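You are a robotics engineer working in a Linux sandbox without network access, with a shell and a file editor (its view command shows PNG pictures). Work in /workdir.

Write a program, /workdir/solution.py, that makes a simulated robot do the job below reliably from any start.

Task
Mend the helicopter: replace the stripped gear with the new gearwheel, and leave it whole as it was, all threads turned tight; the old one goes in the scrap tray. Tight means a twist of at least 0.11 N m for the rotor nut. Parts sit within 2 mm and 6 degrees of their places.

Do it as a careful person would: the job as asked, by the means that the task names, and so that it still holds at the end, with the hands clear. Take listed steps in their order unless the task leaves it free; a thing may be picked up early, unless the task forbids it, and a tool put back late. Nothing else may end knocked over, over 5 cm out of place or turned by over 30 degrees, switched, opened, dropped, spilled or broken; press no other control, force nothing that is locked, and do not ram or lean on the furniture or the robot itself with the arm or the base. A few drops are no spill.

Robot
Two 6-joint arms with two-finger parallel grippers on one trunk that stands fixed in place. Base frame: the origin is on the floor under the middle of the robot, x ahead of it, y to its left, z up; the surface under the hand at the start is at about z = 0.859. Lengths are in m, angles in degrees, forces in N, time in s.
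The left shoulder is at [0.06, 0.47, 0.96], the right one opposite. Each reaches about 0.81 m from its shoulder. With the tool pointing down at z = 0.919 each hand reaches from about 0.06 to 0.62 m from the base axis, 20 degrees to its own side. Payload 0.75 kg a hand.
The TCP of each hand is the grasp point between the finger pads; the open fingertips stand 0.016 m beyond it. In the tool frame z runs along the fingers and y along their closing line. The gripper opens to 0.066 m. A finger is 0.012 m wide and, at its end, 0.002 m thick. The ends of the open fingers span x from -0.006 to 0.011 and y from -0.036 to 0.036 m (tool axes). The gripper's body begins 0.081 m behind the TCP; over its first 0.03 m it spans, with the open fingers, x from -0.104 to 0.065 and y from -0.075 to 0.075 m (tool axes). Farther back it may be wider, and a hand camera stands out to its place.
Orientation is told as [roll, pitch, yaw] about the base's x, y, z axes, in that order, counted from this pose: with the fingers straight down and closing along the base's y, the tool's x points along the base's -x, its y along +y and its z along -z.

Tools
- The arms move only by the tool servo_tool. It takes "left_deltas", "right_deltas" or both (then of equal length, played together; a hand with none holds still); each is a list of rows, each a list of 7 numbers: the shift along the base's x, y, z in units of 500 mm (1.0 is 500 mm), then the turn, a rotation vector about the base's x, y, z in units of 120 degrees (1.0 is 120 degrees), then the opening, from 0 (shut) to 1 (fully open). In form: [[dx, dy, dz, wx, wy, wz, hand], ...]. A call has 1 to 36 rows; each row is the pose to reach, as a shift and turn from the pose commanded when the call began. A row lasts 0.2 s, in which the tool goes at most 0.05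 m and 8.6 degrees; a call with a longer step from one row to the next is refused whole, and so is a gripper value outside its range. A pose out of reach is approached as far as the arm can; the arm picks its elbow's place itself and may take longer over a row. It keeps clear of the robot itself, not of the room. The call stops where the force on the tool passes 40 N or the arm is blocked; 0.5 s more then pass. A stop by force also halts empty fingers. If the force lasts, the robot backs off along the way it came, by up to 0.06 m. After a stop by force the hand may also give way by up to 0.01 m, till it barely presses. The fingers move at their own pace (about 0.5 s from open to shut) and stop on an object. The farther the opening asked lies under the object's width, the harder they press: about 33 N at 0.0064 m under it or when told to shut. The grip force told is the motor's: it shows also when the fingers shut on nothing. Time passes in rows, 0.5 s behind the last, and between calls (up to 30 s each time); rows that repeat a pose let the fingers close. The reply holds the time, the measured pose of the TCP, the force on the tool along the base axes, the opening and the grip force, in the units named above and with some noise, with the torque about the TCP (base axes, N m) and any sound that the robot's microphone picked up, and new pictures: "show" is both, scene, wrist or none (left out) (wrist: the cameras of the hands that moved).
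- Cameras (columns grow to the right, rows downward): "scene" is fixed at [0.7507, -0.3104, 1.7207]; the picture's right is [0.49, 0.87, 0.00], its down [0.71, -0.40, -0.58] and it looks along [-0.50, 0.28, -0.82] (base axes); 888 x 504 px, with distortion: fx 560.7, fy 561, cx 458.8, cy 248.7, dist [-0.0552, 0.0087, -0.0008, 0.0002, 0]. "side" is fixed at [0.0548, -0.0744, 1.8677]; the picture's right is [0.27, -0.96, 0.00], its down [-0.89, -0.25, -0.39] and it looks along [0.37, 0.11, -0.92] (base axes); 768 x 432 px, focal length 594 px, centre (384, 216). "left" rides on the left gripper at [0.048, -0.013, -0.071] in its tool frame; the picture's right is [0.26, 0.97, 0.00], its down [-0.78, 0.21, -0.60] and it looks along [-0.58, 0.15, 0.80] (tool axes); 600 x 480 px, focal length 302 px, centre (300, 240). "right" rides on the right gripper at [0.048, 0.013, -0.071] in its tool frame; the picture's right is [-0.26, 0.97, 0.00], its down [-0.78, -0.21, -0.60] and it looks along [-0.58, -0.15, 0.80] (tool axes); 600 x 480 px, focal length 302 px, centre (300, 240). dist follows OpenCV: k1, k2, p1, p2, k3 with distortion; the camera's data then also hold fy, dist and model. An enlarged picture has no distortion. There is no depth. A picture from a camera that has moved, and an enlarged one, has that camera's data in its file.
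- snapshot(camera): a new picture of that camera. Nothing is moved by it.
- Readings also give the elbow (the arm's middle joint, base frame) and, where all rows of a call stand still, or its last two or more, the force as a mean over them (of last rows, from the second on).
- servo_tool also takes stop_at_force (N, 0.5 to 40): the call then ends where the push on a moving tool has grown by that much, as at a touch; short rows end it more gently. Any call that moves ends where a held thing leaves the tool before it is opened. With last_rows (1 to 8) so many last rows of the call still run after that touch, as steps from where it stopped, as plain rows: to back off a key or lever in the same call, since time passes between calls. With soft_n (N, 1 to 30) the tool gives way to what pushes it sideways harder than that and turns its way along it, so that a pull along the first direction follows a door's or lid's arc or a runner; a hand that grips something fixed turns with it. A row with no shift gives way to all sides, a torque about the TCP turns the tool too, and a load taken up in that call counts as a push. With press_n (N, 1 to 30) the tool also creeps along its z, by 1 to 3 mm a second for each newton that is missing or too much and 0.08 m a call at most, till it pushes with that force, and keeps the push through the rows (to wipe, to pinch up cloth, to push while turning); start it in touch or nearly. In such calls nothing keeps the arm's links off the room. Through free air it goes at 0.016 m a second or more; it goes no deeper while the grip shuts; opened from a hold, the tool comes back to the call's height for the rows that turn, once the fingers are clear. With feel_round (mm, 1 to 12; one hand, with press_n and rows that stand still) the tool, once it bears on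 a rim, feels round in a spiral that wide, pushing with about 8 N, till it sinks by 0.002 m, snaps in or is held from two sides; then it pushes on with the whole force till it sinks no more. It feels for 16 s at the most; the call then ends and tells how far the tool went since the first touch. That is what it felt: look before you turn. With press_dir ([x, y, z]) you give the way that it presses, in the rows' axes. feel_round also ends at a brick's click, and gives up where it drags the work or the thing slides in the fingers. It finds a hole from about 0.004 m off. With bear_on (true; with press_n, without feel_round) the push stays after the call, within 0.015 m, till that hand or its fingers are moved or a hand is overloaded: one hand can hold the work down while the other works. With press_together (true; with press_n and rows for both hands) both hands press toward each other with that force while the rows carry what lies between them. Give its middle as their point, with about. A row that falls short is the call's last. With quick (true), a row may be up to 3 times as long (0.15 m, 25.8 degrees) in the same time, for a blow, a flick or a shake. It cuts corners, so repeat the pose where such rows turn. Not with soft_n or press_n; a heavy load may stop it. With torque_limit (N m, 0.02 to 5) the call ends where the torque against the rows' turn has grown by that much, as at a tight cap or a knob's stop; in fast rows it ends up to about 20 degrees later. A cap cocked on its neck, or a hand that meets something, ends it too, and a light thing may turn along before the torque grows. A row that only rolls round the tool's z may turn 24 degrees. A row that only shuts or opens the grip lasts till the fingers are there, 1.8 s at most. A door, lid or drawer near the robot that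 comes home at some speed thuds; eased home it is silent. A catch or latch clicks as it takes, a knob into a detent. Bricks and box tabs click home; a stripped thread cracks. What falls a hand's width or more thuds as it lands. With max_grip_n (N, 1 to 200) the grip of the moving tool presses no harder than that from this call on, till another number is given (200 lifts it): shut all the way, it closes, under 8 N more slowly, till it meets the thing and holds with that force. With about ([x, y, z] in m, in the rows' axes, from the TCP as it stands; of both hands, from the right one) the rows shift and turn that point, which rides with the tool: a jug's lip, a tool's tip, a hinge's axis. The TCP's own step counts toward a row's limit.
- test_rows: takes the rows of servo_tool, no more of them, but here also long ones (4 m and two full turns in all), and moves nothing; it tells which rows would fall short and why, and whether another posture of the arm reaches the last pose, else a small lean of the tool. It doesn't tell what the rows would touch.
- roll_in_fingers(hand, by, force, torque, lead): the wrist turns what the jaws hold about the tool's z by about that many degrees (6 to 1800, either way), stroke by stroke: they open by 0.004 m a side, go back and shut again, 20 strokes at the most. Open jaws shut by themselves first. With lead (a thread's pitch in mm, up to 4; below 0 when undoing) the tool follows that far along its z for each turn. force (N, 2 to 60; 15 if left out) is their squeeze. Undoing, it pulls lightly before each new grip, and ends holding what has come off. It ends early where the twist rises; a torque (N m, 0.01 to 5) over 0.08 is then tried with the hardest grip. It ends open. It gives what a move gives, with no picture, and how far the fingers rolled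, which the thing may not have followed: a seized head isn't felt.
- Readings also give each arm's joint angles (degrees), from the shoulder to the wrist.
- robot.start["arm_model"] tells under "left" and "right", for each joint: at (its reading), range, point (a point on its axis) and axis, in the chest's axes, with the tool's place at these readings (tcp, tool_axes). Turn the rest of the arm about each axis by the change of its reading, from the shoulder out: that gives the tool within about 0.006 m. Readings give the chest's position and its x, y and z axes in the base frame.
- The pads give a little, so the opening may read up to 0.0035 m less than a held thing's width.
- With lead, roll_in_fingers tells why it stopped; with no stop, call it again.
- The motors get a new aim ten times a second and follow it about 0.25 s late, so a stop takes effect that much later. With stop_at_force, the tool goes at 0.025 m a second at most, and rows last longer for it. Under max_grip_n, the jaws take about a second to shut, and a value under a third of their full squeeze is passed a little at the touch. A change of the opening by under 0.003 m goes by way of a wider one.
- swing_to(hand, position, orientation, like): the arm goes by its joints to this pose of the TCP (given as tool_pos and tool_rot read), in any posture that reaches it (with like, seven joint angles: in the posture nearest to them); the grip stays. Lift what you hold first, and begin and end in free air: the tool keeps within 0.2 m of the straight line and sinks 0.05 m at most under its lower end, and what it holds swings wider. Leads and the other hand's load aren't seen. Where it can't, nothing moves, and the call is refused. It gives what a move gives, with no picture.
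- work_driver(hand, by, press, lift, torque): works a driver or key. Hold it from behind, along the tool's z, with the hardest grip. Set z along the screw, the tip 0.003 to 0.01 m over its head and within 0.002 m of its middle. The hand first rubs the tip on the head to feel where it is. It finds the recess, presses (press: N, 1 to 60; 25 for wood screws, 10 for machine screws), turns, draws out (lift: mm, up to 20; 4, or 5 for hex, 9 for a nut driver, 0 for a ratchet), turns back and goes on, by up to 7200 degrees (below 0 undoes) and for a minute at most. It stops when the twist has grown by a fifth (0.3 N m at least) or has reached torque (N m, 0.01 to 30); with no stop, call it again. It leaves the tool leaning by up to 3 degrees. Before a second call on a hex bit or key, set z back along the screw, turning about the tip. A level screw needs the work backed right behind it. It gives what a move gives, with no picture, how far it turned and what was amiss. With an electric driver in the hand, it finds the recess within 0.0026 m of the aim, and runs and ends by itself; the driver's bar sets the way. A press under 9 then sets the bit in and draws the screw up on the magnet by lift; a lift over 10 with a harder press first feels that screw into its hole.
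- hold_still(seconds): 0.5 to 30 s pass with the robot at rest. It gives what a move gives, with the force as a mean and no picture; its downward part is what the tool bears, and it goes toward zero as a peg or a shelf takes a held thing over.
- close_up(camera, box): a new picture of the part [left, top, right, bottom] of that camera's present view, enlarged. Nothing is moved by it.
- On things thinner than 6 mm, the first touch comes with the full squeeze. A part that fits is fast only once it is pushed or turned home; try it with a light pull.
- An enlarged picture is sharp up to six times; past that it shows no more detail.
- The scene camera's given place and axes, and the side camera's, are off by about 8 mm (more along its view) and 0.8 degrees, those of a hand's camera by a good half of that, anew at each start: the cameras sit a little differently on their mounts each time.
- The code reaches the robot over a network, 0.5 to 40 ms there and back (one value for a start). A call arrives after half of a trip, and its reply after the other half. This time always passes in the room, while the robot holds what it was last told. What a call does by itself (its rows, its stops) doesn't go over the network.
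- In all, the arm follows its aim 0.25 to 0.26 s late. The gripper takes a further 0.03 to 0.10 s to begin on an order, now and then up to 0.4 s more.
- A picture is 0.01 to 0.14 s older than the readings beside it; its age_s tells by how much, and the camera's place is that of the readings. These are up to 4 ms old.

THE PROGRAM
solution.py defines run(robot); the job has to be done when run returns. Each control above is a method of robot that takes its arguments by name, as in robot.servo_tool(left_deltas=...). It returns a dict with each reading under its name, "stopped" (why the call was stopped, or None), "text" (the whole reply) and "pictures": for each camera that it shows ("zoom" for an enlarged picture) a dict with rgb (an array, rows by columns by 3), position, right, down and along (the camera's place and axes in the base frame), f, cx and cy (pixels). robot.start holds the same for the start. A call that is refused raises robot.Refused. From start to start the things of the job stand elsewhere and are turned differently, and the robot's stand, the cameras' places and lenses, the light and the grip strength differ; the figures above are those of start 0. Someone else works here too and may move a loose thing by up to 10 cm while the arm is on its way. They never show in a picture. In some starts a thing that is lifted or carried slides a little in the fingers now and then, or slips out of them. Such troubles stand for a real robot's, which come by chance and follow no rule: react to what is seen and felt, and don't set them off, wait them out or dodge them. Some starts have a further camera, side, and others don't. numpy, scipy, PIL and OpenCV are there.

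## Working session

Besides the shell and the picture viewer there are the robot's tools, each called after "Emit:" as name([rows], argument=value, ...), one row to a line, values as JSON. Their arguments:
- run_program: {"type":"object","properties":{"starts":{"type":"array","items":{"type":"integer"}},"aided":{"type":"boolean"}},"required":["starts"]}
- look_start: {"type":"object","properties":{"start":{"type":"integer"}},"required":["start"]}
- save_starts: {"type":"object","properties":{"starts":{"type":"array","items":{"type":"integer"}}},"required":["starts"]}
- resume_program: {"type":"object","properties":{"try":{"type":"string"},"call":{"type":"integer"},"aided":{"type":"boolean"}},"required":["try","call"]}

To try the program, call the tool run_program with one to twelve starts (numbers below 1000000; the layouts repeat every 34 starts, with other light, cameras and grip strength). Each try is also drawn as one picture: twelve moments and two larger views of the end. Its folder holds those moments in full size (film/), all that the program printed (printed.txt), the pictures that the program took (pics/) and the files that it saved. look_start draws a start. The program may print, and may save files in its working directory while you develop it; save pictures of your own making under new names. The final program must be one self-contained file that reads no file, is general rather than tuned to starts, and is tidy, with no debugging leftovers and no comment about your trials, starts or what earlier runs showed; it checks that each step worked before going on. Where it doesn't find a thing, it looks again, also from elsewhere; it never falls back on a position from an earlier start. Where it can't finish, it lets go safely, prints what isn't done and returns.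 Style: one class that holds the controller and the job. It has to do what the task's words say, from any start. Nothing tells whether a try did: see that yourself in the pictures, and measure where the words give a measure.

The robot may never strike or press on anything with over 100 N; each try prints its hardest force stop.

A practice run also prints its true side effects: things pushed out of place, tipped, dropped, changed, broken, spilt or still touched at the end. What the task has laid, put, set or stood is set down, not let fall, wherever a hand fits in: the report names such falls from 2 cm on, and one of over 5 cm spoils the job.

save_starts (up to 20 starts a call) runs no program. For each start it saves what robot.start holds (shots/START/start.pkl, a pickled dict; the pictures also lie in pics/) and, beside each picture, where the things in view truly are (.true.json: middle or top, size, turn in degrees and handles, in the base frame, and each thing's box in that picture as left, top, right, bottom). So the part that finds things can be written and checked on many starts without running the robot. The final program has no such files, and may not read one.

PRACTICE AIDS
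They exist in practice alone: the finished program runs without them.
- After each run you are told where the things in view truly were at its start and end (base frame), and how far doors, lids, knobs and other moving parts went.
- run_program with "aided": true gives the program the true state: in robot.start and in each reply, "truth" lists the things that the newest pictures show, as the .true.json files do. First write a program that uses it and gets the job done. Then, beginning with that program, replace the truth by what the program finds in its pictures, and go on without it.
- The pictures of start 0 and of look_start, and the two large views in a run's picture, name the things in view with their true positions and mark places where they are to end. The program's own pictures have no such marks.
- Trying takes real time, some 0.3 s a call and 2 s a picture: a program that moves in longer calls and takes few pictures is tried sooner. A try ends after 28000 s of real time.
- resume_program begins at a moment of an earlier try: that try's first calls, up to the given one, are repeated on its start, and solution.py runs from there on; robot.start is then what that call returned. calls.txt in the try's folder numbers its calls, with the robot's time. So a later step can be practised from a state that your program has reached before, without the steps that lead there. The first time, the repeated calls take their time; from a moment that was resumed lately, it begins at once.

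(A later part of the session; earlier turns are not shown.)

```bash
cd /workdir && cat src/g_moving.py src/h_handling.py
```

```text
    # ------------------------------------------------------------ moving

    def take_readings(self, reply):
        self.reply = reply
        for side, arm in self.arms.items():
            axes = Rotation.from_euler("xyz", reply[f"{side}_tool_rot"], degrees=True).as_matrix()
            pose = frame(np.array(reply[f"{side}_tool_pos"]) * 1e3, axes @ DOWN)
            arm.joints = backward(arm, pose, np.radians(reply[f"{side}_joint angles"])[JOINTS])
            arm.width = reply[f"{side}_width"] * 1e3

    def refresh_hands(self):
        for side, arm in self.arms.items():
            self.place(side, f"{side} arm", np.eye(4), spread(0.3, 0.12))
            for s in (1, -1):
                self.place(f"{side} finger {s}", side, frame((0, s * arm.width / 2, 0)), spread((0, 0.3, 0), 0))

    def command(self, tool, **arguments):
        self.take_readings(getattr(self.robot, tool)(**arguments))
        self.refresh_hands()
        return self.reply

    def play(self, side, aims, degrees_a_row=8, **options):
        """Send the arm through commanded poses; returns whether a limit in the options stopped it."""
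        arm, limit = self.arms[side], np.array([45.0, np.radians(degrees_a_row)])
        rows, last = [], arm.aim
        for aim in aims:
            step = gap(aim, last)
            count = int(np.ceil(max(1, *(norm(step.reshape(2, 3), axis=1) / limit))))
            rows += [moved(last, step * (k + 1) / count) for k in range(count)]
            last = aim
        while rows:
            deltas = []
            while rows and len(deltas) < 36:
                delta = gap(rows[0], arm.aim) / np.repeat([500, np.radians(120)], 3)
                if norm(delta.reshape(2, 3), axis=1).max() > 0.95:
                    break
                deltas.append([*delta.tolist(), arm.opening])
                last = rows.pop(0)
            stopped = self.command("servo_tool", **{f"{side}_deltas": deltas}, **options)["stopped"]
            arm.aim = last
            if stopped:
                self.command("hold_still", seconds=1.0)
                arm.way[:] = 0
                arm.aim = forward(arm, arm.joints - arm.sag)[0]
            self.check_load(side)
            if stopped and "torque_limit" not in options:
                raise InterruptedError(f"the {side} arm stopped: {stopped}")
            if stopped:
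                return True
        return False

    def check_load(self, side):
        name = self.load(side)
        if name and self.arms[side].width < THINGS[name].across - 5:
            seen = self.on_mast(name)
            if norm(seen[:2, 3]) < 4 and seen[2, 3] < MAST_TOP + 10:
                self.thread(name, THREAD_TOP if name == "nut" else THINGS[name].seat, heading(seen))
            else:
                self.stand(name, self.pose(name), 15, 10)
            raise InterruptedError(f"the {name} slipped out of the fingers")

    def glide(self, side, *goals, pace=25.0, free=True):
        """Move the tool straight through poses, at pace mm a row, leading each joint by its friction."""
        arm, aims = self.arms[side], []
        joints = arm.joints + arm.offset
        start = forward(arm, joints)[0]
        self.loosen(f"{side} arm", np.full(6, np.radians(0.006) * np.sqrt(norm(gap(goals[-1], start)[:3]))))
        for goal in goals:
            step = gap(goal, start)
            count = int(np.ceil(max(1, norm(step[:3]) / pace, norm(step[3:]) * 200 / pace)))
            for k in range(count):
                ahead = backward(arm, moved(start, step * (k + 1) / count), joints)
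                moving = np.abs(ahead - joints) > np.radians(0.06) / count
                arm.way = np.where(moving, np.sign(ahead - joints), arm.way)
                joints = ahead
                aims.append(forward(arm, joints - arm.offset - arm.sag + FRICTION * arm.way)[0])
            start = goal
        self.play(side, aims)
        if free:
            arm.sag += 0.5 * np.clip(arm.joints + arm.offset - joints, -0.01, 0.01)

    def cruising(self, side, pose):
        """The pose raised so that fingers and load clear everything, as far as the arm reaches."""
        load, points = self.load(side), FINGERTIP[None]
        if load:
            points = np.vstack([points, carry(self.nodes[load].pose, THINGS[load].bulk)])
        rise = max(0.0, self.bench + CRUISE - carry(pose, points)[:, 2].min())
        return raised(pose, min(rise, headroom(self.arms[side], pose)))

    def travel(self, side, goal):
        """Rise, and go over everything to above a pose; the wrist never rolls through its limit."""
        arm, start = self.arms[side], self.pose(side)
        spin = (wrist_roll(arm, goal) + azimuth(arm, goal[:3, 3])
                - wrist_roll(arm, start) - azimuth(arm, start[:3, 3]))
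        step = gap(goal, moved(start, spread(0, (0, 0, spin))))
        lean = (turn([0, 0, np.radians(-spin)]) @ step[3:])
        count = int(np.ceil(max(1, norm(step[:2]) / 24, abs(spin) / 7, np.degrees(norm(lean)) / 5)))
        self.glide(side, *(
            self.cruising(side, moved(moved(start, np.r_[step[:3], lean] * share), spread(0, (0, 0, spin * share))))
            for share in np.linspace(0, 1, count + 1)))

    def rest(self, side):
        """Go high and to the side, out of the way of the other arm and the scene camera."""
        arm, outward = self.arms[side], 25 if side == "left" else -25
        goal = pointing_down((*(arm.shoulder + polar(260, outward))[:2], BENCH + 280), outward)
        if arm.aim is None:
            self.command("swing_to", hand=side, position=(goal[:3, 3] / 1e3).tolist(), orientation=[0, 0, outward],
                         like=[-25, -15, 0, 90, 0, 105, 0])
            arm.aim = goal
        else:
            self.travel(side, goal)

    def roll(self, side, degrees, pace=20.0, **options):
        """Turn the wrist alone, counterclockwise as seen from above."""
        arm = self.arms[side]
        count = int(np.ceil(abs(degrees) / pace))
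        aims = [arm.aim @ upright(degrees=-degrees * (k + 1) / count) for k in range(count)]
        arm.way[5] = np.sign(degrees * forward(arm, arm.joints)[1][5, 5])
        return self.play(side, aims, degrees_a_row=23, **options)

    def bear(self, side, newtons):
        """Lean down on what the hand holds or touches; with 0, neither push nor pull."""
        arm = self.arms[side]
        pose, screws = forward(arm, arm.joints + arm.offset)
        levers = -(adjoint(frame(-pose[:3, 3])) @ screws)[2] / 1e3
        arm.way = np.where(np.abs(levers) > 0.08, np.sign(levers * newtons), 0)
        lead = FRICTION * arm.way + newtons * levers / STIFFNESS
        step = gap(forward(arm, arm.joints - arm.sag + lead)[0], arm.aim)
        self.play(side, [moved(arm.aim, step * share) for share in (0.4, 0.7, 1.0)])

    def set_jaws(self, side, width, **options):
        arm = self.arms[side]
        arm.opening = float(np.clip(width / 66, 0, 1))
        self.play(side, [arm.aim] * 4, **options)

    def settle(self, side, goal, within=1.0, level=1.8, tries=5):
        """Bring the fingertips to rest at the goal, coming slowly from above."""
        for _ in range(tries):
            tips = carry(self.pose(side), FINGERTIP)
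            miss = carry(goal, FINGERTIP) - tips
            if norm(miss[:2]) < within and abs(miss[2]) < level:
                return True
            if abs(miss[2]) < level:
                self.glide(side, raised(goal, -miss[2]), pace=0.5)
                continue
            if miss[2] > -4:
                self.glide(side, raised(goal, 6), pace=4)
            self.glide(side, goal, pace=1.0)
        return False


    # ------------------------------------------------------------ handling parts

    def surroundings(self, *ignored):
        """Points on all known things but the ignored ones."""
        names = [name for name in THINGS if name in self.nodes and name not in ignored]
        return np.vstack([np.zeros(3)] + [carry(self.pose(name), THINGS[name].bulk) for name in names])

    def merit(self, side, pose, name, obstacles):
        """How well a tool pose suits a part: room for the hand, reach to spare and an easy wrist."""
        arm = self.arms[side]
        spare, roll = headroom(arm, pose), abs(wrist_roll(arm, pose))
        if spare < 20 or roll > 155:
            return -1e3
        x, y, z = carry(inv(pose), obstacles).T
        room = min(np.hypot(np.maximum(np.maximum(back - x, x - front), 0),
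                            np.maximum(np.abs(y) - half, 0))[z < bottom + 6].min(initial=25)
                   for back, front, half, bottom in hand_boxes(THINGS[name].across + 16))
        short = max(0.0, self.bench + CRUISE + 28 - pose[2, 3] - spare)
        return room + 3 * min(room - 8, 0) - 0.12 * short - 0.03 * roll

    def grip_pose(self, name, degrees, lean):
        """The tool's pose on a part; degrees count from the heading of a square part."""
        about, pose = THINGS[name], self.pose(name)
        height = about.grip + 6 * np.sin(np.radians(lean))
        degrees += heading(pose) if about.square else 0
        return pointing_down(pose[:3, 3] + (0, 0, height), degrees, lean) @ frame(-FINGERTIP)

    def choose_grip(self, side, name):
        about, mounted = THINGS[name], self.nodes[name].parent == "helicopter"
        obstacles = self.surroundings(*(self.group("helicopter") if mounted else [name]))
        turns = range(-90, 270, about.period if about.period == 180 else 60) if about.square else range(0, 360, 10)

        def worth(grip):
            odd = about.square and grip[0] != -90
            return self.merit(side, self.grip_pose(name, *grip), name, obstacles) - 0.2 * grip[1] - 8 * odd

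        grip = max(((degrees, lean) for degrees in turns for lean in about.leans), key=worth)
        if worth(grip) < -500:
            raise RuntimeError(f"the {name} is out of reach")
        return grip

    def approach(self, side, name, goal):
        """Bring the open fingers round a part; goal gives the tool's pose from the latest estimate."""
        self.set_jaws(side, THINGS[name].across + 16)
        self.travel(side, goal())
        self.look(side, name)
        self.glide(side, raised(goal(), 16), pace=8)
        self.look(side, name)
        self.glide(side, goal(), pace=1.5)
        self.settle(side, goal())

    def close_on(self, side, name, newtons=GRIP):
        self.set_jaws(side, 0, max_grip_n=newtons)
        if abs(self.arms[side].width + 1 - THINGS[name].across) > 4:
            raise InterruptedError(f"the fingers missed the {name}")

    def take_hold(self, side, name):
        """From now on a part goes with the hand, in the middle between the pads."""
        hold = inv(self.pose(side)) @ self.pose(name)
        hold[1, 3] = 0
        self.place(name, side, hold, spread((1, 0.3, 1), 1.5))

    def pick(self, side, name):
        """Grip a part and draw it off the mast, or lift it from the bench."""
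        grip = self.choose_grip(side, name)
        self.approach(side, name, lambda: self.grip_pose(name, *grip))
        self.close_on(side, name)
        mounted = self.nodes[name].parent == "helicopter"
        self.take_hold(side, name)
        start = self.pose(side)
        rise = MAST_TOP + 8 - self.on_mast(name)[2, 3] if mounted else 30
        self.glide(side, raised(start, 8), pace=2, free=False)
        self.glide(side, raised(start, min(rise, headroom(self.arms[side], start))), pace=5, free=False)
        self.look(side, "helicopter" if mounted else None, closely=True)

    def holding(self, name, pose):
        """The tool's pose that puts a held part at a pose."""
        return pose @ inv(self.nodes[name].pose)

    def room_map(self, name):
        """How far each cell of the bench is from its edge and from other things."""
        bare = self.bare.astype(np.uint8)
        for other in THINGS:
            if other in self.nodes and other != name:
                for body in SHAPES[other].solids:
                    cells = (carry(self.pose(other), body.corners)[:, :2] - MAP_LOW) / MAP_GRAIN
                    cv2.fillConvexPoly(bare, cv2.convexHull(cells.round().astype(np.int32)), 0)
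        return cv2.distanceTransform(np.pad(bare, 1), cv2.DIST_L2, 5)[1:-1, 1:-1] * MAP_GRAIN

    def choose_spot(self, side, name, shared):
        """A free place for a held part: one that both hands reach, or else one out of their way."""
        room, obstacles, mast = self.room_map(name), self.surroundings(name), self.pose("helicopter")
        cells = np.argwhere(room[::3, ::3] > 10)[:, ::-1] * 3
        places = MAP_LOW + cells * MAP_GRAIN
        if shared:
            cost = 0.25 * np.max([norm(places - arm.shoulder[:2], axis=1) for arm in self.arms.values()], axis=0)
        else:
            cost = 0.12 * norm(places - mast[:2, 3], axis=1) + np.maximum(200 - places[:, 1], 0)
        options = []
        for degrees in heading(mast) + np.arange(0, 360, 90 if THINGS[name].square else 30):
            outline_cells = np.round(carry(upright(degrees=degrees), THINGS[name].bulk)[:, :2] / MAP_GRAIN)
            u, v = np.clip(cells[:, None] + np.unique(outline_cells.astype(int), axis=0), 0, MAP_SIZE - 1).T
            margin = room[v, u].min(0)
            worth = np.minimum(margin, 14 if shared else 36) - cost - 1e3 * (margin < 5)
            for k in np.argsort(-worth)[:150:2]:
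                spot = upright((*places[k], self.bench), degrees)
                options.append((worth[k] + self.merit(side, self.holding(name, spot), name, obstacles), spot))
        worth, spot = max(options, key=lambda option: option[0], default=(-1e3, None))
        if worth < -500:
            raise RuntimeError(f"there is no free place for the {name}")
        return spot

    def set_down(self, side, name, spot, target=None):
        """Lower a held part until it stands at spot(), let go, and see that it stays."""
        self.travel(side, self.holding(name, spot()))
        if target:
            self.look(side, target)
        self.glide(side, self.holding(name, raised(spot(), 34 if target else 14)))
        self.look(side, target)
        self.glide(side, self.holding(name, raised(spot(), -3)), pace=1.5, free=False)
        if self.pose(name)[2, 3] > spot()[2, 3] + 4:
            cell = (spot()[:2, 3] - MAP_LOW) / MAP_GRAIN
            self.bare[np.hypot(*(np.indices(self.bare.shape)[::-1].T - cell).T) < 10] = False
            raise InterruptedError(f"something is in the way of the {name}")
        self.bear(side, 0)
        self.stand(name, self.pose(name), 1.5, 3, spot()[2, 3] - self.bench)
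        self.let_go(side, name)
        self.look(side, name)

    def let_go(self, side, name):
        self.set_jaws(side, THINGS[name].across + 16)
        self.glide(side, raised(self.pose(side), min(35, headroom(self.arms[side], self.pose(side)))), pace=6)

    def easiest_turn(self, side, name, pose, obstacles):
        """Of the headings at which a held part looks the same, the one that suits the hand."""
        about = THINGS[name]
        return max(range(0, 360, about.period), key=lambda degrees: (
            self.merit(side, self.holding(name, pose @ upright(degrees=degrees)), name, obstacles)
            - 20 * (about.square and degrees != 0)))

    def slide_on(self, name, degrees, rest):
        """Put the part that the left hand holds over the mast and carry it down to a height."""
        def goal(height, aside=(0, 0), spin=0.0):
            return self.holding(name, self.pose("helicopter") @ upright((*aside, height), degrees + spin))

        def foot():
            return self.on_mast(name)[2, 3]

        self.travel("left", goal(MAST_TOP + 6))
        for aside in [(0, 0), (0, 0), (1.3, 0), (-1.3, 0), (0, 1.3), (0, -1.3)]:
            self.look("left", "helicopter", closely=True)
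            self.settle("left", goal(MAST_TOP + 4, aside), within=0.7, level=2.5)
            self.glide("left", goal(max(MAST_TOP - 10, rest - 4), aside), pace=1, free=False)
            if foot() < max(MAST_TOP - 4, rest + 1.5):
                break
            self.glide("left", goal(MAST_TOP + 8), pace=4, free=False)
        else:
            raise InterruptedError(f"the {name} did not find the mast")
        if rest < MAST_TOP - 30:
            self.glide("left", goal(rest + 16), pace=3, free=False)
            self.look("left", "helicopter")
        for spin in (0, 1.2, -1.2, 2.5, -2.5, 4, -4):
            self.glide("left", goal(rest - 3, spin=spin), pace=1.2, free=False)
            if foot() < rest + 2:
                return
        raise InterruptedError(f"the {name} did not go down to its seat")

    # ------------------------------------------------------------ the nut

    def nut_pose(self, roll):
        """The tool's pose on the nut, with the wrist's own axis along the mast."""
        place = self.pose("nut")[:3, 3] + (0, 0, THINGS["nut"].grip + FINGERTIP[2])
        return pointing_down(place, azimuth(self.arms["left"], place) + roll)

    def regrip_nut(self, roll):
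        self.set_jaws("left", THINGS["nut"].across + 11)
        self.roll("left", roll - wrist_roll(self.arms["left"], self.pose("left")))
        self.loosen("rotor head", spread(0, (0, 0, 2)))
        self.look("left", "nut")
        self.settle("left", self.nut_pose(roll))

    def turn_nut(self, degrees, **options):
        """One stroke, leaning on the nut so that the helicopter stays where it is."""
        self.bear("left", 5)
        stopped = self.roll("left", degrees, **options)
        self.bear("left", 0)
        height = np.clip(self.on_mast("nut")[2, 3] + degrees / 360, THINGS["nut"].seat, THREAD_TOP)
        self.thread("nut", height)
        return stopped

    def comes_off(self):
        """Pull lightly on the nut and see whether it leaves the mast."""
        start = self.pose("left")
        self.take_hold("left", "nut")
        self.glide("left", raised(start, 7), pace=2, free=False)
        self.loosen("helicopter", spread((1, 1, 2), 0))
        self.look("left", "helicopter", closely=True)
        free = self.on_mast("nut")[2, 3] > THREAD_TOP + 3
        if not free:
            self.thread("nut", THREAD_TOP)
            self.glide("left", start, pace=2, free=False)
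        self.stand("helicopter", self.pose("helicopter"), 1, 1)
        return free
```

```bash
cd /workdir && cat src/i_job.py my/dev.py my/build.sh solution.py
```

```text
    # ------------------------------------------------------------ the job

    def calibrate(self, side):
        """Learn the errors of an arm's readings from several views of the helicopter."""
        self.distrust(side)
        for swerve in (0, 10, -10):
            self.travel(side, self.viewpoint(side, "helicopter", swerve))
            if self.sight_fingers(side) > 0.4:
                break
            self.distrust(side)
        self.find(side, "helicopter")
        for swerve in (11, -11, 0):
            self.travel(side, self.viewpoint(side, "helicopter", swerve))
            if not self.confirm(self.photograph(side), "helicopter"):
                raise InterruptedError("the views of the helicopter disagree")

    def get_ready(self):
        for side in ("right", "left"):
            self.rest(side)
        view = self.photograph("scene")
        for name in ("helicopter", "new gear", "scrap tray"):
            self.stand(name, np.eye(4), 0, 0)
            if name == "helicopter":
                for part in ("old gear", "bridge", "swashplate", "rotor head", "nut"):
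                    self.thread(part, THINGS[part].seat)
            self.stand(name, self.overview(view, name)[0], 15, 3)
        self.calibrate("left")
        self.bench = self.pose("helicopter")[2, 3]
        for view in self.sweep("left"):
            self.chart(view)
        self.find("left", "new gear")

    def undo_nut(self):
        if self.nodes["nut"].parent != "helicopter":
            return
        self.approach("left", "nut", lambda: self.nut_pose(-STROKE / 2))
        while self.turns_undone < 16:
            self.close_on("left", "nut")
            self.turn_nut(STROKE)
            self.turns_undone += STROKE / 360
            if self.turns_undone > THREAD_TOP - THINGS["nut"].seat + 0.5 and self.comes_off():
                return
            self.regrip_nut(-STROKE / 2)
        raise RuntimeError("the nut does not come off")

    def have(self, side, name):
        if self.load(side) != name:
            self.pick(side, name)

    def lay_aside(self, name):
        self.have("left", name)
        spot = self.choose_spot("left", name, shared=name == "old gear")
        self.set_down("left", name, lambda: spot)

    def call_right_hand(self):
        self.rest("left")
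        self.calibrate("right")

    def scrap_old_gear(self):
        if not self.load("right"):
            self.find("right", "scrap tray")
        self.have("right", "old gear")
        floor = frame((0, 0, TRAY_FLOOR))
        degrees = self.easiest_turn("right", "old gear", self.pose("scrap tray") @ floor,
                                    self.surroundings("old gear", "scrap tray"))
        self.set_down("right", "old gear", lambda: self.pose("scrap tray") @ floor @ upright(degrees=degrees),
                      "scrap tray")
        if np.abs(carry(inv(self.pose("scrap tray")), self.pose("old gear")[:3, 3])[:2]).max() > 25:
            raise InterruptedError("the old gear is not in the tray")
        self.rest("right")

    def mount(self, name):
        about = THINGS[name]
        self.have("left", name)
        degrees = self.easiest_turn("left", name, raised(self.pose("helicopter"), about.seat), np.zeros((1, 3)))
        self.slide_on(name, degrees, about.seat)
        self.bear("left", 0)
        self.thread(name, about.seat, heading(self.on_mast(name)))
        self.loosen(name, spread((0, 0, 1.5), (0, 0, 2)))
        self.let_go("left", name)
        self.look("left", name, closely=True)
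        if not self.seated(name):
            raise InterruptedError(f"the {name} does not sit right")

    def seated(self, name):
        about, pose = THINGS[name], self.on_mast(name)
        turned = abs(wrap(heading(pose), about.period)) if about.square else 0
        return self.nodes[name].parent == "helicopter" and abs(pose[2, 3] - about.seat) < 1.5 and turned < 4

    def attempt(self, step, *arguments):
        """Do a step, and begin it anew after a mishap."""
        for _ in range(6):
            try:
                return step(*arguments)
            except InterruptedError as mishap:
                print(f"Trying again: {mishap}.")
                self.steady()
        raise RuntimeError("it went wrong again and again")

    def steady(self):
        """After a mishap, open the hands that hold nothing."""
        for side, arm in self.arms.items():
            if not self.load(side) and arm.opening == 0:
                self.set_jaws(side, arm.width + 24)

    def steps(self):
        parts = ("rotor head", "swashplate", "bridge")
        return [
            ("find the helicopter and the new gear", self.get_ready),
            ("undo the nut", self.undo_nut),
            *((f"lay the {name} aside", self.lay_aside, name) for name in ("nut", *parts, "old gear")),
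            ("bring the right hand", self.call_right_hand),
            ("put the old gear in the scrap tray", self.scrap_old_gear),
            *((f"mount the {name}", self.mount, name) for name in ("new gear", *parts[::-1]))]

    def repair(self):
        steps = self.steps()
        while steps:
            try:
                self.attempt(*steps[0][1:])
            except (RuntimeError, self.robot.Refused) as trouble:
                print(f"Stopped: {trouble}. Not done: {'; '.join(step[0] for step in steps)}.")
                return
            del steps[0]
        print("The helicopter is mended.")


def run(robot):
    Mechanic(robot).repair()
import sys,pickle,os,traceback
sys.path.insert(0,'/workdir/my')
import core
from core import *
np.set_printoptions(precision=2,suppress=True,linewidth=200)
def draw(m,view,names=None,k=1):
    img=cv2.resize(view.rgb,None,fx=k,fy=k,interpolation=cv2.INTER_CUBIC) if k!=1 else view.rgb.copy()
    cols=[(0,255,0),(255,0,255),(0,255,255),(255,255,0)]
    for j,n in enumerate(names or [n for n in m.nodes if n in SHAPES]):
        for p in (m.edges_in_sight(view,n).pixels+.5)*k-.5:
            cv2.circle(img,tuple(int(x) for x in np.round(p*16)),13,cols[j%4],-1,cv2.LINE_AA,4)
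    return img
NAMES={'nut':'rotor nut','rotor head':'rotor head','swashplate':'swashplate','bridge':'bearing bridge','old gear':'stripped gear','new gear':'gearwheel','helicopter':'model helicopter','scrap tray':'scrap tray'}
class Spy:
    def __init__(s,robot): s.r=robot; s.start=robot.start; s.Refused=robot.Refused; s.log=[]; s.n=0; s.truth={t['name']:t for t in robot.start.get('truth',[])}
    def __getattr__(s,name):
        def f(**k):
            r=getattr(s.r,name)(**k); s.n+=1
            for t in r.get('truth') or []:
                if 'centre' in t: s.truth[t['name']]=t
            s.log.append((s.n,name,k,{a:b for a,b in r.items() if a!='pictures'})); s.last=r
            return r
        return f
class Dev(Mechanic):
    def __init__(s,robot):
        s.shots=[]; s.tag=''; s.out=open('trace.txt','w')
        super().__init__(Spy(robot))
    def say(s,*a,loud=False):
        print(s.robot.n,*a,file=s.out,flush=True)
        if loud: print(s.robot.n,*a)
    def photograph(s,camera):
        v=super().photograph(camera); s.note(v,s.robot.last['pictures'][camera]); return v
    def enlarge(s,view,point,times):
        v=super().enlarge(view,point,times); s.note(v,s.robot.last['pictures']['zoom']); return v
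    def note(s,v,pic):
        v.shot=dict(n=s.robot.n,tag=s.tag,camera=v.camera,pic={k:x for k,x in pic.items() if k!='rgb'},before=s.state(),truth=s.robot.last.get('truth'),file=f'shot{len(s.shots):03d}.png')
        cv2.imwrite(v.shot['file'],pic['rgb'][...,::-1]); s.shots.append(v.shot); s.lastview=v
    def state(s):
        return (s.remember(),{k:(a.joints.copy(),a.width) for k,a in s.arms.items()})
    def fit(s,views,*a,**k):
        super().fit(views,*a,**k)
        for v in views:
            if hasattr(v,'shot'): v.shot['after']=s.state()
    def lock(s,view,*a,**k):
        r=super().lock(view,*a,**k)
        if hasattr(view,'shot'): view.shot['after']=s.state()
        return r
    def trials(s,view,name,reach):
        s.scores=[]
        for x in super().trials(view,name,reach): s.scores.append(round(float(x),2)); yield x
    def confirm(s,view,name,*a,**k):
        r=super().confirm(view,name,*a,**k); N=s.nodes[name]; P=N.pose
        if hasattr(view,'shot'): view.shot['after']=s.state()
        t=s.robot.truth.get(NAMES[name])
        s.say('  see#%d'%(len(s.shots)-1),name,'in',N.parent,r,s.scores,P[:3,3].round(1),'h %.1f t %.1f'%(heading(P),tilt(P)),*([t['centre'],t['yaw'],t['tilt']] if t else []))
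        return r
    def sight_fingers(s,side):
        r=super().sight_fingers(side); s.say('fingers %.2f'%r); return r
    def attempt(s,step,*a):
        s.tag=step.__name__+' '+' '.join(a); s.say('STEP',s.tag,'t=%.0f'%s.reply['clock']); s.checkpoint(); s.stepno=getattr(s,'stepno',0)+1
        def logged(*a):
            try: return step(*a)
            except (InterruptedError,RuntimeError) as e: s.say('MISHAP',s.tag,e,loud=True); raise
        return super().attempt(logged,*a)
    def settle(s,side,goal,**k):
        n=s.robot.n; r=super().settle(side,goal,**k); s.say('  settle',r,s.robot.n-n,(carry(s.pose(side),FINGERTIP)-carry(goal,FINGERTIP)).round(1)); return r
    def glide(s,side,*g,**k):
        super().glide(side,*g,**k)
        if not k.get('free',True):
            L=s.load(side); s.status('  push miss %s'%gap(s.pose(side),g[-1])[:3].round(1)+(' foot %s h %.1f'%(s.on_mast(L)[:3,3].round(1),heading(s.on_mast(L))) if L else ''),side,loud=False)
    def close_on(s,side,*a,**k):
        try: super().close_on(side,*a,**k)
        finally: s.status('  shut',side,loud=False)
    def roll(s,side,d,**k):
        r=super().roll(side,d,**k); s.status('  roll %.0f'%d,side,loud=False); return r
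    def choose_grip(s,*a):
        r=super().choose_grip(*a); s.say('grip',a,r); return r
    def choose_spot(s,*a,**k):
        r=super().choose_spot(*a,**k); s.say('spot',a,(inv(s.pose('helicopter'))@r)[:2,3].round(),round(heading(r))); return r
    def command(s,tool,**k):
        r=super().command(tool,**k)
        if r['stopped']: s.say('STOPPED',r['stopped'])
        if 'sound' in r['text'].lower() or 'heard' in r['text'].lower(): s.say('TEXT',[l for l in r['text'].split('\n') if 'sound' in l.lower() or 'heard' in l.lower()])
        return r
    def status(s,tag,side='left',loud=True):
        r=s.reply; T=s.pose(side); H=s.pose('helicopter') if 'helicopter' in s.nodes else np.eye(4)
        s.say(tag,'tip',carry(inv(H)@T,FINGERTIP),'yaw %.1f tilt %.1f'%(heading(T),180-tilt(T)),'F',r[side+'_wrist_force'],'Tz',r[side+'_wrist_torque'][2],'w %.1f'%s.arms[side].width,'g',r[side+'_grip_force'],r['stopped'] or '',loud=loud)
    def checkpoint(s,**extra):
        pickle.dump(({k:v for k,v in s.__dict__.items() if k not in('robot','out','shots','lastview')},s.robot.start,extra),open(f'ckpt{s.robot.n}.pkl','wb'))
    def steps(s): return super().steps()[getattr(s,'stepno',0):]
    def save(s):
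        pickle.dump(dict(bare=s.bare,shots=s.shots,log=s.robot.log,start=s.robot.start),open('dev.pkl','wb'))
def main(robot,job,cls=Dev,resume=None):
    if resume:
        d,start,extra=pickle.load(open('/workdir/runs/%s/ckpt%d.pkl'%resume,'rb'))
        m=cls.__new__(cls); m.__dict__.update(d); m.robot=Spy(robot); m.robot.start=start; m.robot.n=resume[1]; m.shots=[]; m.out=open('trace.txt','w')
    else: m=cls(robot)
    try: job(m)
    except Exception: traceback.print_exc(file=sys.stdout)
    m.save()
class Fake:
    Refused=Exception
    def __init__(s,start): s.start=start
def load(d):
    D=pickle.load(open(d+'/dev.pkl','rb')); m=Mechanic(Fake(D['start'])); D['dir']=d
    return m,D
def restore(m,D,i,when='after'):
    sh=D['shots'][i]; mem,arms=sh.get(when,sh['before']); m.recall(mem)
    for k,(q,w) in arms.items(): m.arms[k].joints=q; m.arms[k].width=w
    return make_view(dict(sh['pic'],rgb=np.ascontiguousarray(cv2.imread(D['dir']+'/'+sh['file'])[...,::-1])),sh['camera'])
if __name__=='__main__':
    from pm import montage
    m,D=load(sys.argv[1]); N=len(D['shots']); idx=list(eval(sys.argv[3])) if len(sys.argv)>3 else range(N); ims=[]
    idx=[i for i in idx if i<N]
    for i in idx:
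        v=restore(m,D,i); ims.append(v.rgb if len(sys.argv)>4 and sys.argv[4]=='raw' else draw(m,v))
    montage(ims,int(sys.argv[2]),out='/workdir/my/m.png',labels=[f"{i%N} c{D['shots'][i]['n']} {D['shots'][i]['tag']}" for i in idx]); print(N)
cd /workdir/src && cat [a-z]_*.py > ../my/core.py
import sys; sys.path.insert(0,'/workdir/my')
from dev import *
def run(robot): main(robot,lambda m:m.repair())
```

```bash
cd /workdir && cat src/b_shapes.py src/d_pictures.py; ls runs; ls runs/014_start2 | head -50; tail -60 runs/014_start2/trace.txt
```

```text
# ---------------------------------------------------------------- shapes

def piece(points=(), along=(0, 0, 1), bulge=0.0, solids=()):
    """Samples of visible edges, and the convex solids that hide what lies behind them.

    A sample with a bulge lies on the axis of a round rod and stands for its outline.
    """
    points = np.array(points, float).reshape(-1, 3)
    return SimpleNamespace(
        points=points, along=unit(np.broadcast_to(np.array(along, float), points.shape)),
        bulge=np.broadcast_to(bulge, len(points)), solids=list(solids))


def join(*pieces):
    return piece(np.vstack([p.points for p in pieces]), np.vstack([p.along for p in pieces]),
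                 np.concatenate([p.bulge for p in pieces]), sum((p.solids for p in pieces), []))


def line(a, b, count, bulge=0.0):
    a, b = np.array(a, float), np.array(b, float)
    return piece(a + (np.arange(count)[:, None] + 0.5) / count * (b - a), b - a, bulge)


def path(corners, count):
    return join(*(line(a, b, count) for a, b in zip(corners, corners[1:])))


def rod(a, b, radius, count):
    return join(line(a, b, count, radius), line(a, b, count, -radius))


def ring(z, radius, count, x=0.0, y=0.0):
    angle = (np.arange(count) + 0.5) * 2 * np.pi / count
    c, s = np.cos(angle), np.sin(angle)
    return piece(np.c_[x + radius * c, y + radius * s, z + 0 * c], np.c_[-s, c, 0 * c])


def ball(centre, radius):
    return join(*(rod(centre - way, centre + way, radius, 1) for way in 0.1 * np.eye(3)[:2]))


def solid(corners):
    corners = np.array(corners, float)
    faces = ConvexHull(corners).equations
    faces = faces[np.unique(faces.round(4), axis=0, return_index=True)[1]]
    return piece(solids=[SimpleNamespace(corners=corners, faces=faces)])


def box(xs, ys, zs):
    return solid([(x, y, z) for x in xs for y in ys for z in zs])


def drum(low, high, radius, x=0.0, y=0.0):
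    return solid(np.vstack([ring(z, radius, 16, x, y).points for z in (low, high)]))


def disc(low, high, radius, count):
    return join(ring(low, radius, count), ring(high, radius, count), drum(low, high, radius))


def bulk(shape):
    """Points that together span the shape."""
    return np.vstack([shape.points] + [body.corners for body in shape.solids])


def outline(shape, eye):
    sight = eye - shape.points
    sight -= shape.along * (sight * shape.along).sum(1, keepdims=True)
    near = np.clip(np.abs(shape.bulge) / np.maximum(norm(sight, axis=1), 1e-6), 0, 1)
    sight = unit(sight)
    aside = np.cross(shape.along, sight) * (shape.bulge * np.sqrt(1 - near ** 2))[:, None]
    return shape.points + aside + sight * (np.abs(shape.bulge) * near)[:, None]


def hidden(shape, points, eye, skin):
    """Which points lie behind the shape's solids, shrunk by skin."""
    result = np.zeros(len(points), bool)
    for faces in (body.faces for body in shape.solids):
        slope = (eye - points) @ faces[:, :3].T
        slope[np.abs(slope) < 1e-9] = 1e-9
        cross = -(points @ faces[:, :3].T + faces[:, 3] + skin) / slope
        enter = np.where(slope < 0, cross, 0).max(1, initial=0)
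        result |= enter < np.where(slope > 0, cross, 1).min(1, initial=1)
    return result


# ---------------------------------------------------------------- pictures

def camera_pose(picture):
    axes = np.array([picture["right"], picture["down"], picture["along"]]).T
    return frame(np.array(picture["position"]) * 1e3, Rotation.from_matrix(axes).as_matrix())


def make_view(picture, camera):
    rgb, f = picture["rgb"], picture["f"]
    centre = np.array([picture["cx"], picture["cy"]]) - 0.5
    if picture.get("dist") is not None:
        lens = np.array([[f, 0, centre[0]], [0, picture.get("fy", f), centre[1]], [0, 0, 1]])
        ideal = np.array([[f, 0, centre[0]], [0, f, centre[1]], [0, 0, 1]])
        rgb = cv2.undistort(rgb, lens, np.array(picture["dist"], float), None, ideal)
    r, g, b = cv2.split(np.log(cv2.GaussianBlur(rgb.astype(np.float32), (0, 0), 0.9) + 40))
    tones = np.dstack([(r + g + b) / 3, r - g, 0.7 * ((r + g) / 2 - b)])
    bright = tones[..., 0] >= np.percentile(tones[..., 0], 70)
    tones -= np.median(tones[bright], axis=0)
    return SimpleNamespace(camera=camera, rgb=rgb, tones=tones, f=f, centre=centre,
                           size=np.array(rgb.shape[1::-1]))


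def project(view, points):
    return view.centre + view.f * points[..., :2] / np.maximum(points[..., 2:], 1e-3)


def sample(image, pixels, border=cv2.BORDER_REPLICATE):
    pixels = pixels.astype(np.float32)
    return cv2.remap(image, pixels[..., 0], pixels[..., 1], cv2.INTER_LINEAR, borderMode=border)


def steps_along(view, pixels, normals, reach):
    """The strongest colour steps along each normal: their offsets in pixels, and weights."""
    offsets = np.arange(-reach - 2.0, reach + 2.5)
    rays = pixels[:, None] + offsets[None, :, None] * normals[:, None]
    aside = normals[:, None, ::-1] * [1, -1]
    profile = sum(sample(view.tones, rays + k * aside) for k in (-1.5, 0, 1.5)) / 3
    slope = norm(profile[:, 2:] - profile[:, :-2], axis=2) / 2
    a, b, c = slope[:, :-2], slope[:, 1:-1], slope[:, 2:]
    peaks = np.where((b > a) & (b >= c), b, 0)
    places = offsets[2:-2] + np.clip((a - c) / np.minimum(2 * (a - 2 * b + c), -1e-9), -0.5, 0.5)
    best = np.argsort(-peaks, axis=1)[:, :4]
    peaks = np.take_along_axis(peaks, best, 1)
    weights = np.clip((peaks - 0.008) / 0.03, 0, 1) * (0.5 + 0.5 * np.clip(peaks / 0.15, 0, 1))
    return np.take_along_axis(places, best, 1), weights


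def tint(tones, colour):
    """How much, from 0 to 1, the tones are of a colour; the bright bench counts as white."""
    red, yellow = tones[..., 1], tones[..., 2]
    amounts = {"red": red / 0.35, "blue": -yellow / 0.18, "yellow": (yellow - np.abs(red) / 2) / 0.12,
               "plain": 1.5 - np.hypot(red, yellow) / 0.12}
    return np.clip(amounts[colour], 0, 1)


def direction(normals):
    return np.round(np.arctan2(normals[:, 1], normals[:, 0]) / (np.pi / 8)).astype(int) % 8


def edge_maps(tones, width):
    """For eight directions, how much like an edge the picture is about each pixel."""
    gx, gy = cv2.Sobel(tones, -1, 1, 0) / 8, cv2.Sobel(tones, -1, 0, 1) / 8
    xx, xy, yy = (gx * gx).sum(2), (gx * gy).sum(2), (gy * gy).sum(2)
    strength = np.clip((np.sqrt(xx + yy) - 0.008) / 0.04, 0, 1)
    maps = []
    for angle in np.arange(8) * np.pi / 8:
        c, s = float(np.cos(angle)), float(np.sin(angle))
        edge = ((c * c * xx + 2 * c * s * xy + s * s * yy) / (xx + yy + 1e-9)) ** 3 * strength
        edge = cv2.GaussianBlur(cv2.dilate(edge, np.ones((2 * width + 1,) * 2)), (0, 0), max(width, 0.7))
        maps.append(edge - 0.7 * cv2.blur(edge, (41, 41)))
    return np.array(maps)

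003_start0
004_start0
005_start0
005_start1
006_start0
007_start0
007_start6
008_start0
009_start0
010_start0
011_start0
012_start0
013_start0
014_start0
014_start19
014_start2
014_start31
014_start32
014_start5
calls.txt
ckpt0.pkl
ckpt143.pkl
ckpt152.pkl
ckpt172.pkl
ckpt194.pkl
ckpt215.pkl
ckpt234.pkl
ckpt247.pkl
ckpt270.pkl
ckpt30.pkl
ckpt309.pkl
ckpt333.pkl
ckpt364.pkl
dev.pkl
film
film.png
pics
printed.txt
shot000.png
shot001.png
shot002.png
shot003.png
shot004.png
shot005.png
shot006.png
shot007.png
shot008.png
shot009.png
shot010.png
shot011.png
shot012.png
shot013.png
shot014.png
shot015.png
shot016.png
shot017.png
shot018.png
shot019.png
shot020.png
shot021.png
shot022.png
shot023.png
shot024.png
shot025.png
shot026.png
shot027.png
shot028.png
shot029.png
shot030.png
304   push miss [ 0.6 -0.8  3.2] foot [ 0.7 -0.9 52.2] h 60.1 tip [-0.78 -0.35 59.85] yaw -21.6 tilt 0.5 F [5.7, -4.8, 11.1] Tz -0.1 w 17.2 g 22.9 
308   see#72 helicopter in None True [0.54] [380.   78.6 868. ] h 0.9 t 0.1 [0.39, 0.006, 0.938] -89.0 0
308   see#72 new gear in helicopter True [0.56] [-0.2  0.2 52.5] h 59.9 t 0.0 [0.388, 0.084, 0.928] 91.0 0
309 STEP mount bridge t=498
309 grip ('left', 'bridge') (-90, 0)
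312   see#74 bridge in None True [0.6] [503.3 202.9 868. ] h 0.7 t 0.0 [0.509, 0.211, 0.875] -88.0 0
314   see#75 bridge in None True [0.5] [503.9 203.  868. ] h 1.1 t 0.0 [0.509, 0.211, 0.875] -88.0 0
315   settle True 0 [ 1.  -0.1  0.2]
316   shut tip [126.46 123.13   1.98] yaw -88.6 tilt 0.2 F [-0.6, 1.1, 4.0] Tz -0.07 w 19.7 g 22.4 
317   push miss [-1.   1.5 -2.6] foot [125.3 124.7   5.2] h 0.3 tip [125.35 124.79   7.41] yaw -88.5 tilt 0.5 F [-0.8, 0.1, -4.7] Tz -0.03 w 19.7 g 22.8 
318   push miss [-0.8  0.7 -2.7] foot [125.5 123.8  27.1] h 0.2 tip [125.56 123.9   29.32] yaw -88.6 tilt 0.2 F [-0.7, -0.1, -5.7] Tz 0.06 w 19.7 g 22.5 
319   see#76 bridge in left True [0.49] [ 3.2  0.3 18.3] h -89.7 t 179.8 [0.509, 0.212, 0.902] -88.0 0
322   see#78 bridge in left True [0.54] [ 3.2  0.2 18.3] h -89.7 t 179.3 [0.385, 0.084, 1.026] -89.0 1
322   see#78 helicopter in None True [0.51] [379.9  78.1 868.1] h 0.6 t 0.1 [0.39, 0.006, 0.938] -89.0 0
324   settle True 1 [ 0.6  0.1 -0.3]
325   push miss [ 0.7 -0.3  2.3] foot [  0.8  -0.4 133.3] h -0.1 tip [  0.6   -0.61 135.6 ] yaw -89.2 tilt 0.6 F [8.9, -10.2, 3.7] Tz 0.05 w 19.7 g 23.3 
326   push miss [ 0.8 -0.7  0.2] foot [ 0.9 -0.7 86.2] h -0.0 tip [ 0.66 -0.96 88.51] yaw -89.1 tilt 0.6 F [1.9, -2.3, 2.7] Tz -0.04 w 19.7 g 23.1 
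327   see#80 bridge in left True [0.5] [ 3.2  0.3 18.1] h -89.7 t 179.0 [0.388, 0.084, 0.963] -89.0 1
327   see#80 helicopter in None True [0.45, 0.45] [380.7  78.1 868. ] h 0.9 t 0.1 [0.39, 0.006, 0.938] -88.0 0
328   push miss [ 0.3 -0.6  2.2] foot [ 0.3 -0.7 69.1] h 0.2 tip [ 0.06 -0.98 71.25] yaw -88.6 tilt 0.8 F [1.9, -3.1, 7.2] Tz -0.05 w 19.7 g 23.0 
332   see#81 helicopter in None True [0.48] [381.   77.9 868.1] h 0.9 t 0.1 [0.391, 0.005, 0.938] -88.0 0
332   see#81 bridge in helicopter True [0.46, 0.46] [ 0.   0.  70.9] h 0.3 t 0.0 [0.389, 0.083, 0.945] -88.0 0
333 STEP mount swashplate t=538
333 grip ('left', 'swashplate') (-90, 0)
336   see#83 swashplate in None True [0.62] [322.2 300.2 868. ] h 91.5 t 0.0 [0.326, 0.306, 0.877] 2.0 0
338   see#84 swashplate in None True [0.61] [322.5 300.7 867.9] h 91.3 t 0.0 [0.326, 0.306, 0.877] 2.0 0
339   settle True 0 [-0.3 -0.1  0.3]
340   shut tip [-54.96 223.76   3.23] yaw 0.8 tilt 0.2 F [-2.7, 1.4, 4.5] Tz 0.01 w 32.9 g 22.7 
341   push miss [-0.8  0.7  1.8] foot [-55.7 224.4   9.8] h 90.1 tip [-55.71 224.45  13.06] yaw 0.6 tilt 0.2 F [-1.0, -1.0, -5.1] Tz 0.03 w 32.9 g 22.9 
342   push miss [-0.8  0.5  0.9] foot [-55.7 224.2  30.8] h 90.2 tip [-55.71 224.25  34.1 ] yaw 0.6 tilt 0.4 F [-0.1, -0.3, -5.7] Tz -0.08 w 32.9 g 23.4 
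343   see#85 swashplate in left True [0.59] [ 2.8  0.2 19.2] h -90.8 t 179.4 [0.326, 0.307, 0.908] 1.0 1
346   see#87 swashplate in left True [0.52] [ 2.9  0.1 19.4] h -90.5 t 179.4 [0.388, 0.085, 1.022] -89.0 1
346   see#87 helicopter in None True [0.5] [380.9  77.8 868.1] h 0.9 t 0.1 [0.391, 0.005, 0.938] -88.0 0
354   settle False 7 [ 0.   0.5 -1.4]
355   push miss [ 1.  -0.8  1.4] foot [  1.   -0.9 132.4] h 0.4 tip [  0.95  -0.87 135.55] yaw -89.2 tilt 0.9 F [8.8, -12.5, 4.2] Tz -0.12 w 32.9 g 22.9 
356   push miss [ 1.3 -1.3 24. ] foot [  1.8  -2.2 123.9] h 0.3 tip [  1.65  -2.04 127.  ] yaw -89.2 tilt 3.3 F [4.0, -4.8, 15.9] Tz 0.04 w 33.0 g 22.7 
357   see#89 swashplate in left True [0.07, 0.49] [ 3.   0.3 12.4] h -90.6 t 176.4 [0.389, 0.082, 1.009] -88.0 2
357   see#89 helicopter in None True [0.46, 0.46] [381.3  77.5 868.1] h 0.9 t 0.1 [0.391, 0.005, 0.938] -88.0 0
359   push miss [ 0.5 -1.2  1.6] foot [ 0.5 -1.2 82.6] h -0.2 tip [ 0.25 -1.48 79.02] yaw -89.8 tilt 3.9 F [-1.1, 1.7, 2.8] Tz 0.06 w 32.2 g 20.6 
363   see#90 helicopter in None True [0.47] [381.5  76.9 868.1] h 1.0 t 0.1 [0.391, 0.005, 0.938] -88.0 0
363   see#90 swashplate in helicopter True [0.45, 0.45] [ 0.1 -0.1 84.4] h 0.4 t 0.1 [0.389, 0.082, 0.961] -88.0 0
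364 STEP mount rotor head t=594
364 grip ('left', 'rotor head') (-90, 0)
367   see#92 rotor head in None True [0.69] [377.9 419.7 868.7] h 1.6 t 0.1 [0.379, 0.426, 0.883] -88.0 0
369   see#93 rotor head in None True [0.69] [378.  420.4 868.7] h 1.6 t 0.1 [0.379, 0.426, 0.883] -88.0 0
370   settle True 0 [ 0.6  0.3 -0.2]
371   shut tip [  3.14 344.56  13.4 ] yaw -88.5 tilt 0.3 F [2.0, -1.2, 6.5] Tz 0.01 w 17.2 g 23.8 
372   push miss [-0.   1.1  1.9] foot [  3.2 344.7  10.5] h 0.5 tip [  3.18 345.64  23.32] yaw -88.7 tilt 0.4 F [-1.0, -0.3, -5.7] Tz 0.06 w 17.2 g 23.3 
373   push miss [-0.5 -1.   1.9] foot [  2.8 342.4  32.5] h 1.3 tip [  2.66 343.44  45.25] yaw -87.9 tilt 0.6 F [-0.2, -0.1, -5.1] Tz 0.0 w 17.2 g 22.6 
374   see#94 rotor head in left True [0.69] [ 2.4 -0.1 29.2] h -90.1 t 179.5 [0.38, 0.425, 0.915] -87.0 0
377   see#96 rotor head in left True [0.71] [ 2.5 -0.2 29.2] h -90.0 t 179.4 [0.388, 0.083, 1.031] -88.0 1
377   see#96 helicopter in None True [0.46, 0.46] [381.5  76.4 868. ] h 1.0 t 0.1 [0.391, 0.005, 0.938] -88.0 0
383   settle True 5 [-0.1  0.1  1.1]
384   push miss [-0.   0.   2.2] foot [  0.1  -0.  133.2] h 0.0 tip [  0.1    0.45 146.44] yaw -89.1 tilt 0.9 F [10.4, -12.5, 5.6] Tz -0.08 w 17.2 g 23.3 
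385   push miss [-0.   0.6 15.2] foot [  0.7  -0.2 133.2] h 0.2 tip [  0.41   0.62 146.43] yaw -88.9 tilt 2.2 F [5.9, -6.7, 12.4] Tz -0.05 w 17.2 g 23.0 
386   see#98 rotor head in left True [0.69] [ 2.6 -0.2 29.1] h -90.1 t 179.5 [0.389, 0.082, 1.015] -88.0 2
386   see#98 helicopter in None True [0.48] [381.7  76.2 868. ] h 1.1 t 0.1 [0.391, 0.004, 0.938] -88.0 0
387   push miss [0.1 0.5 3.8] foot [  0.2   0.4 102.8] h 0.0 tip [  0.2    0.81 115.93] yaw -89.0 tilt 0.8 F [5.0, -6.5, 12.1] Tz 0.03 w 17.2 g 23.1 
391   see#99 helicopter in None True [0.53] [381.5  76.8 868. ] h 1.3 t 0.1 [0.391, 0.004, 0.938] -88.0 0
391   see#99 rotor head in helicopter True [0.67] [  0.    0.1 102.4] h -0.5 t 0.2 [0.389, 0.082, 0.985] -89.0 0
```

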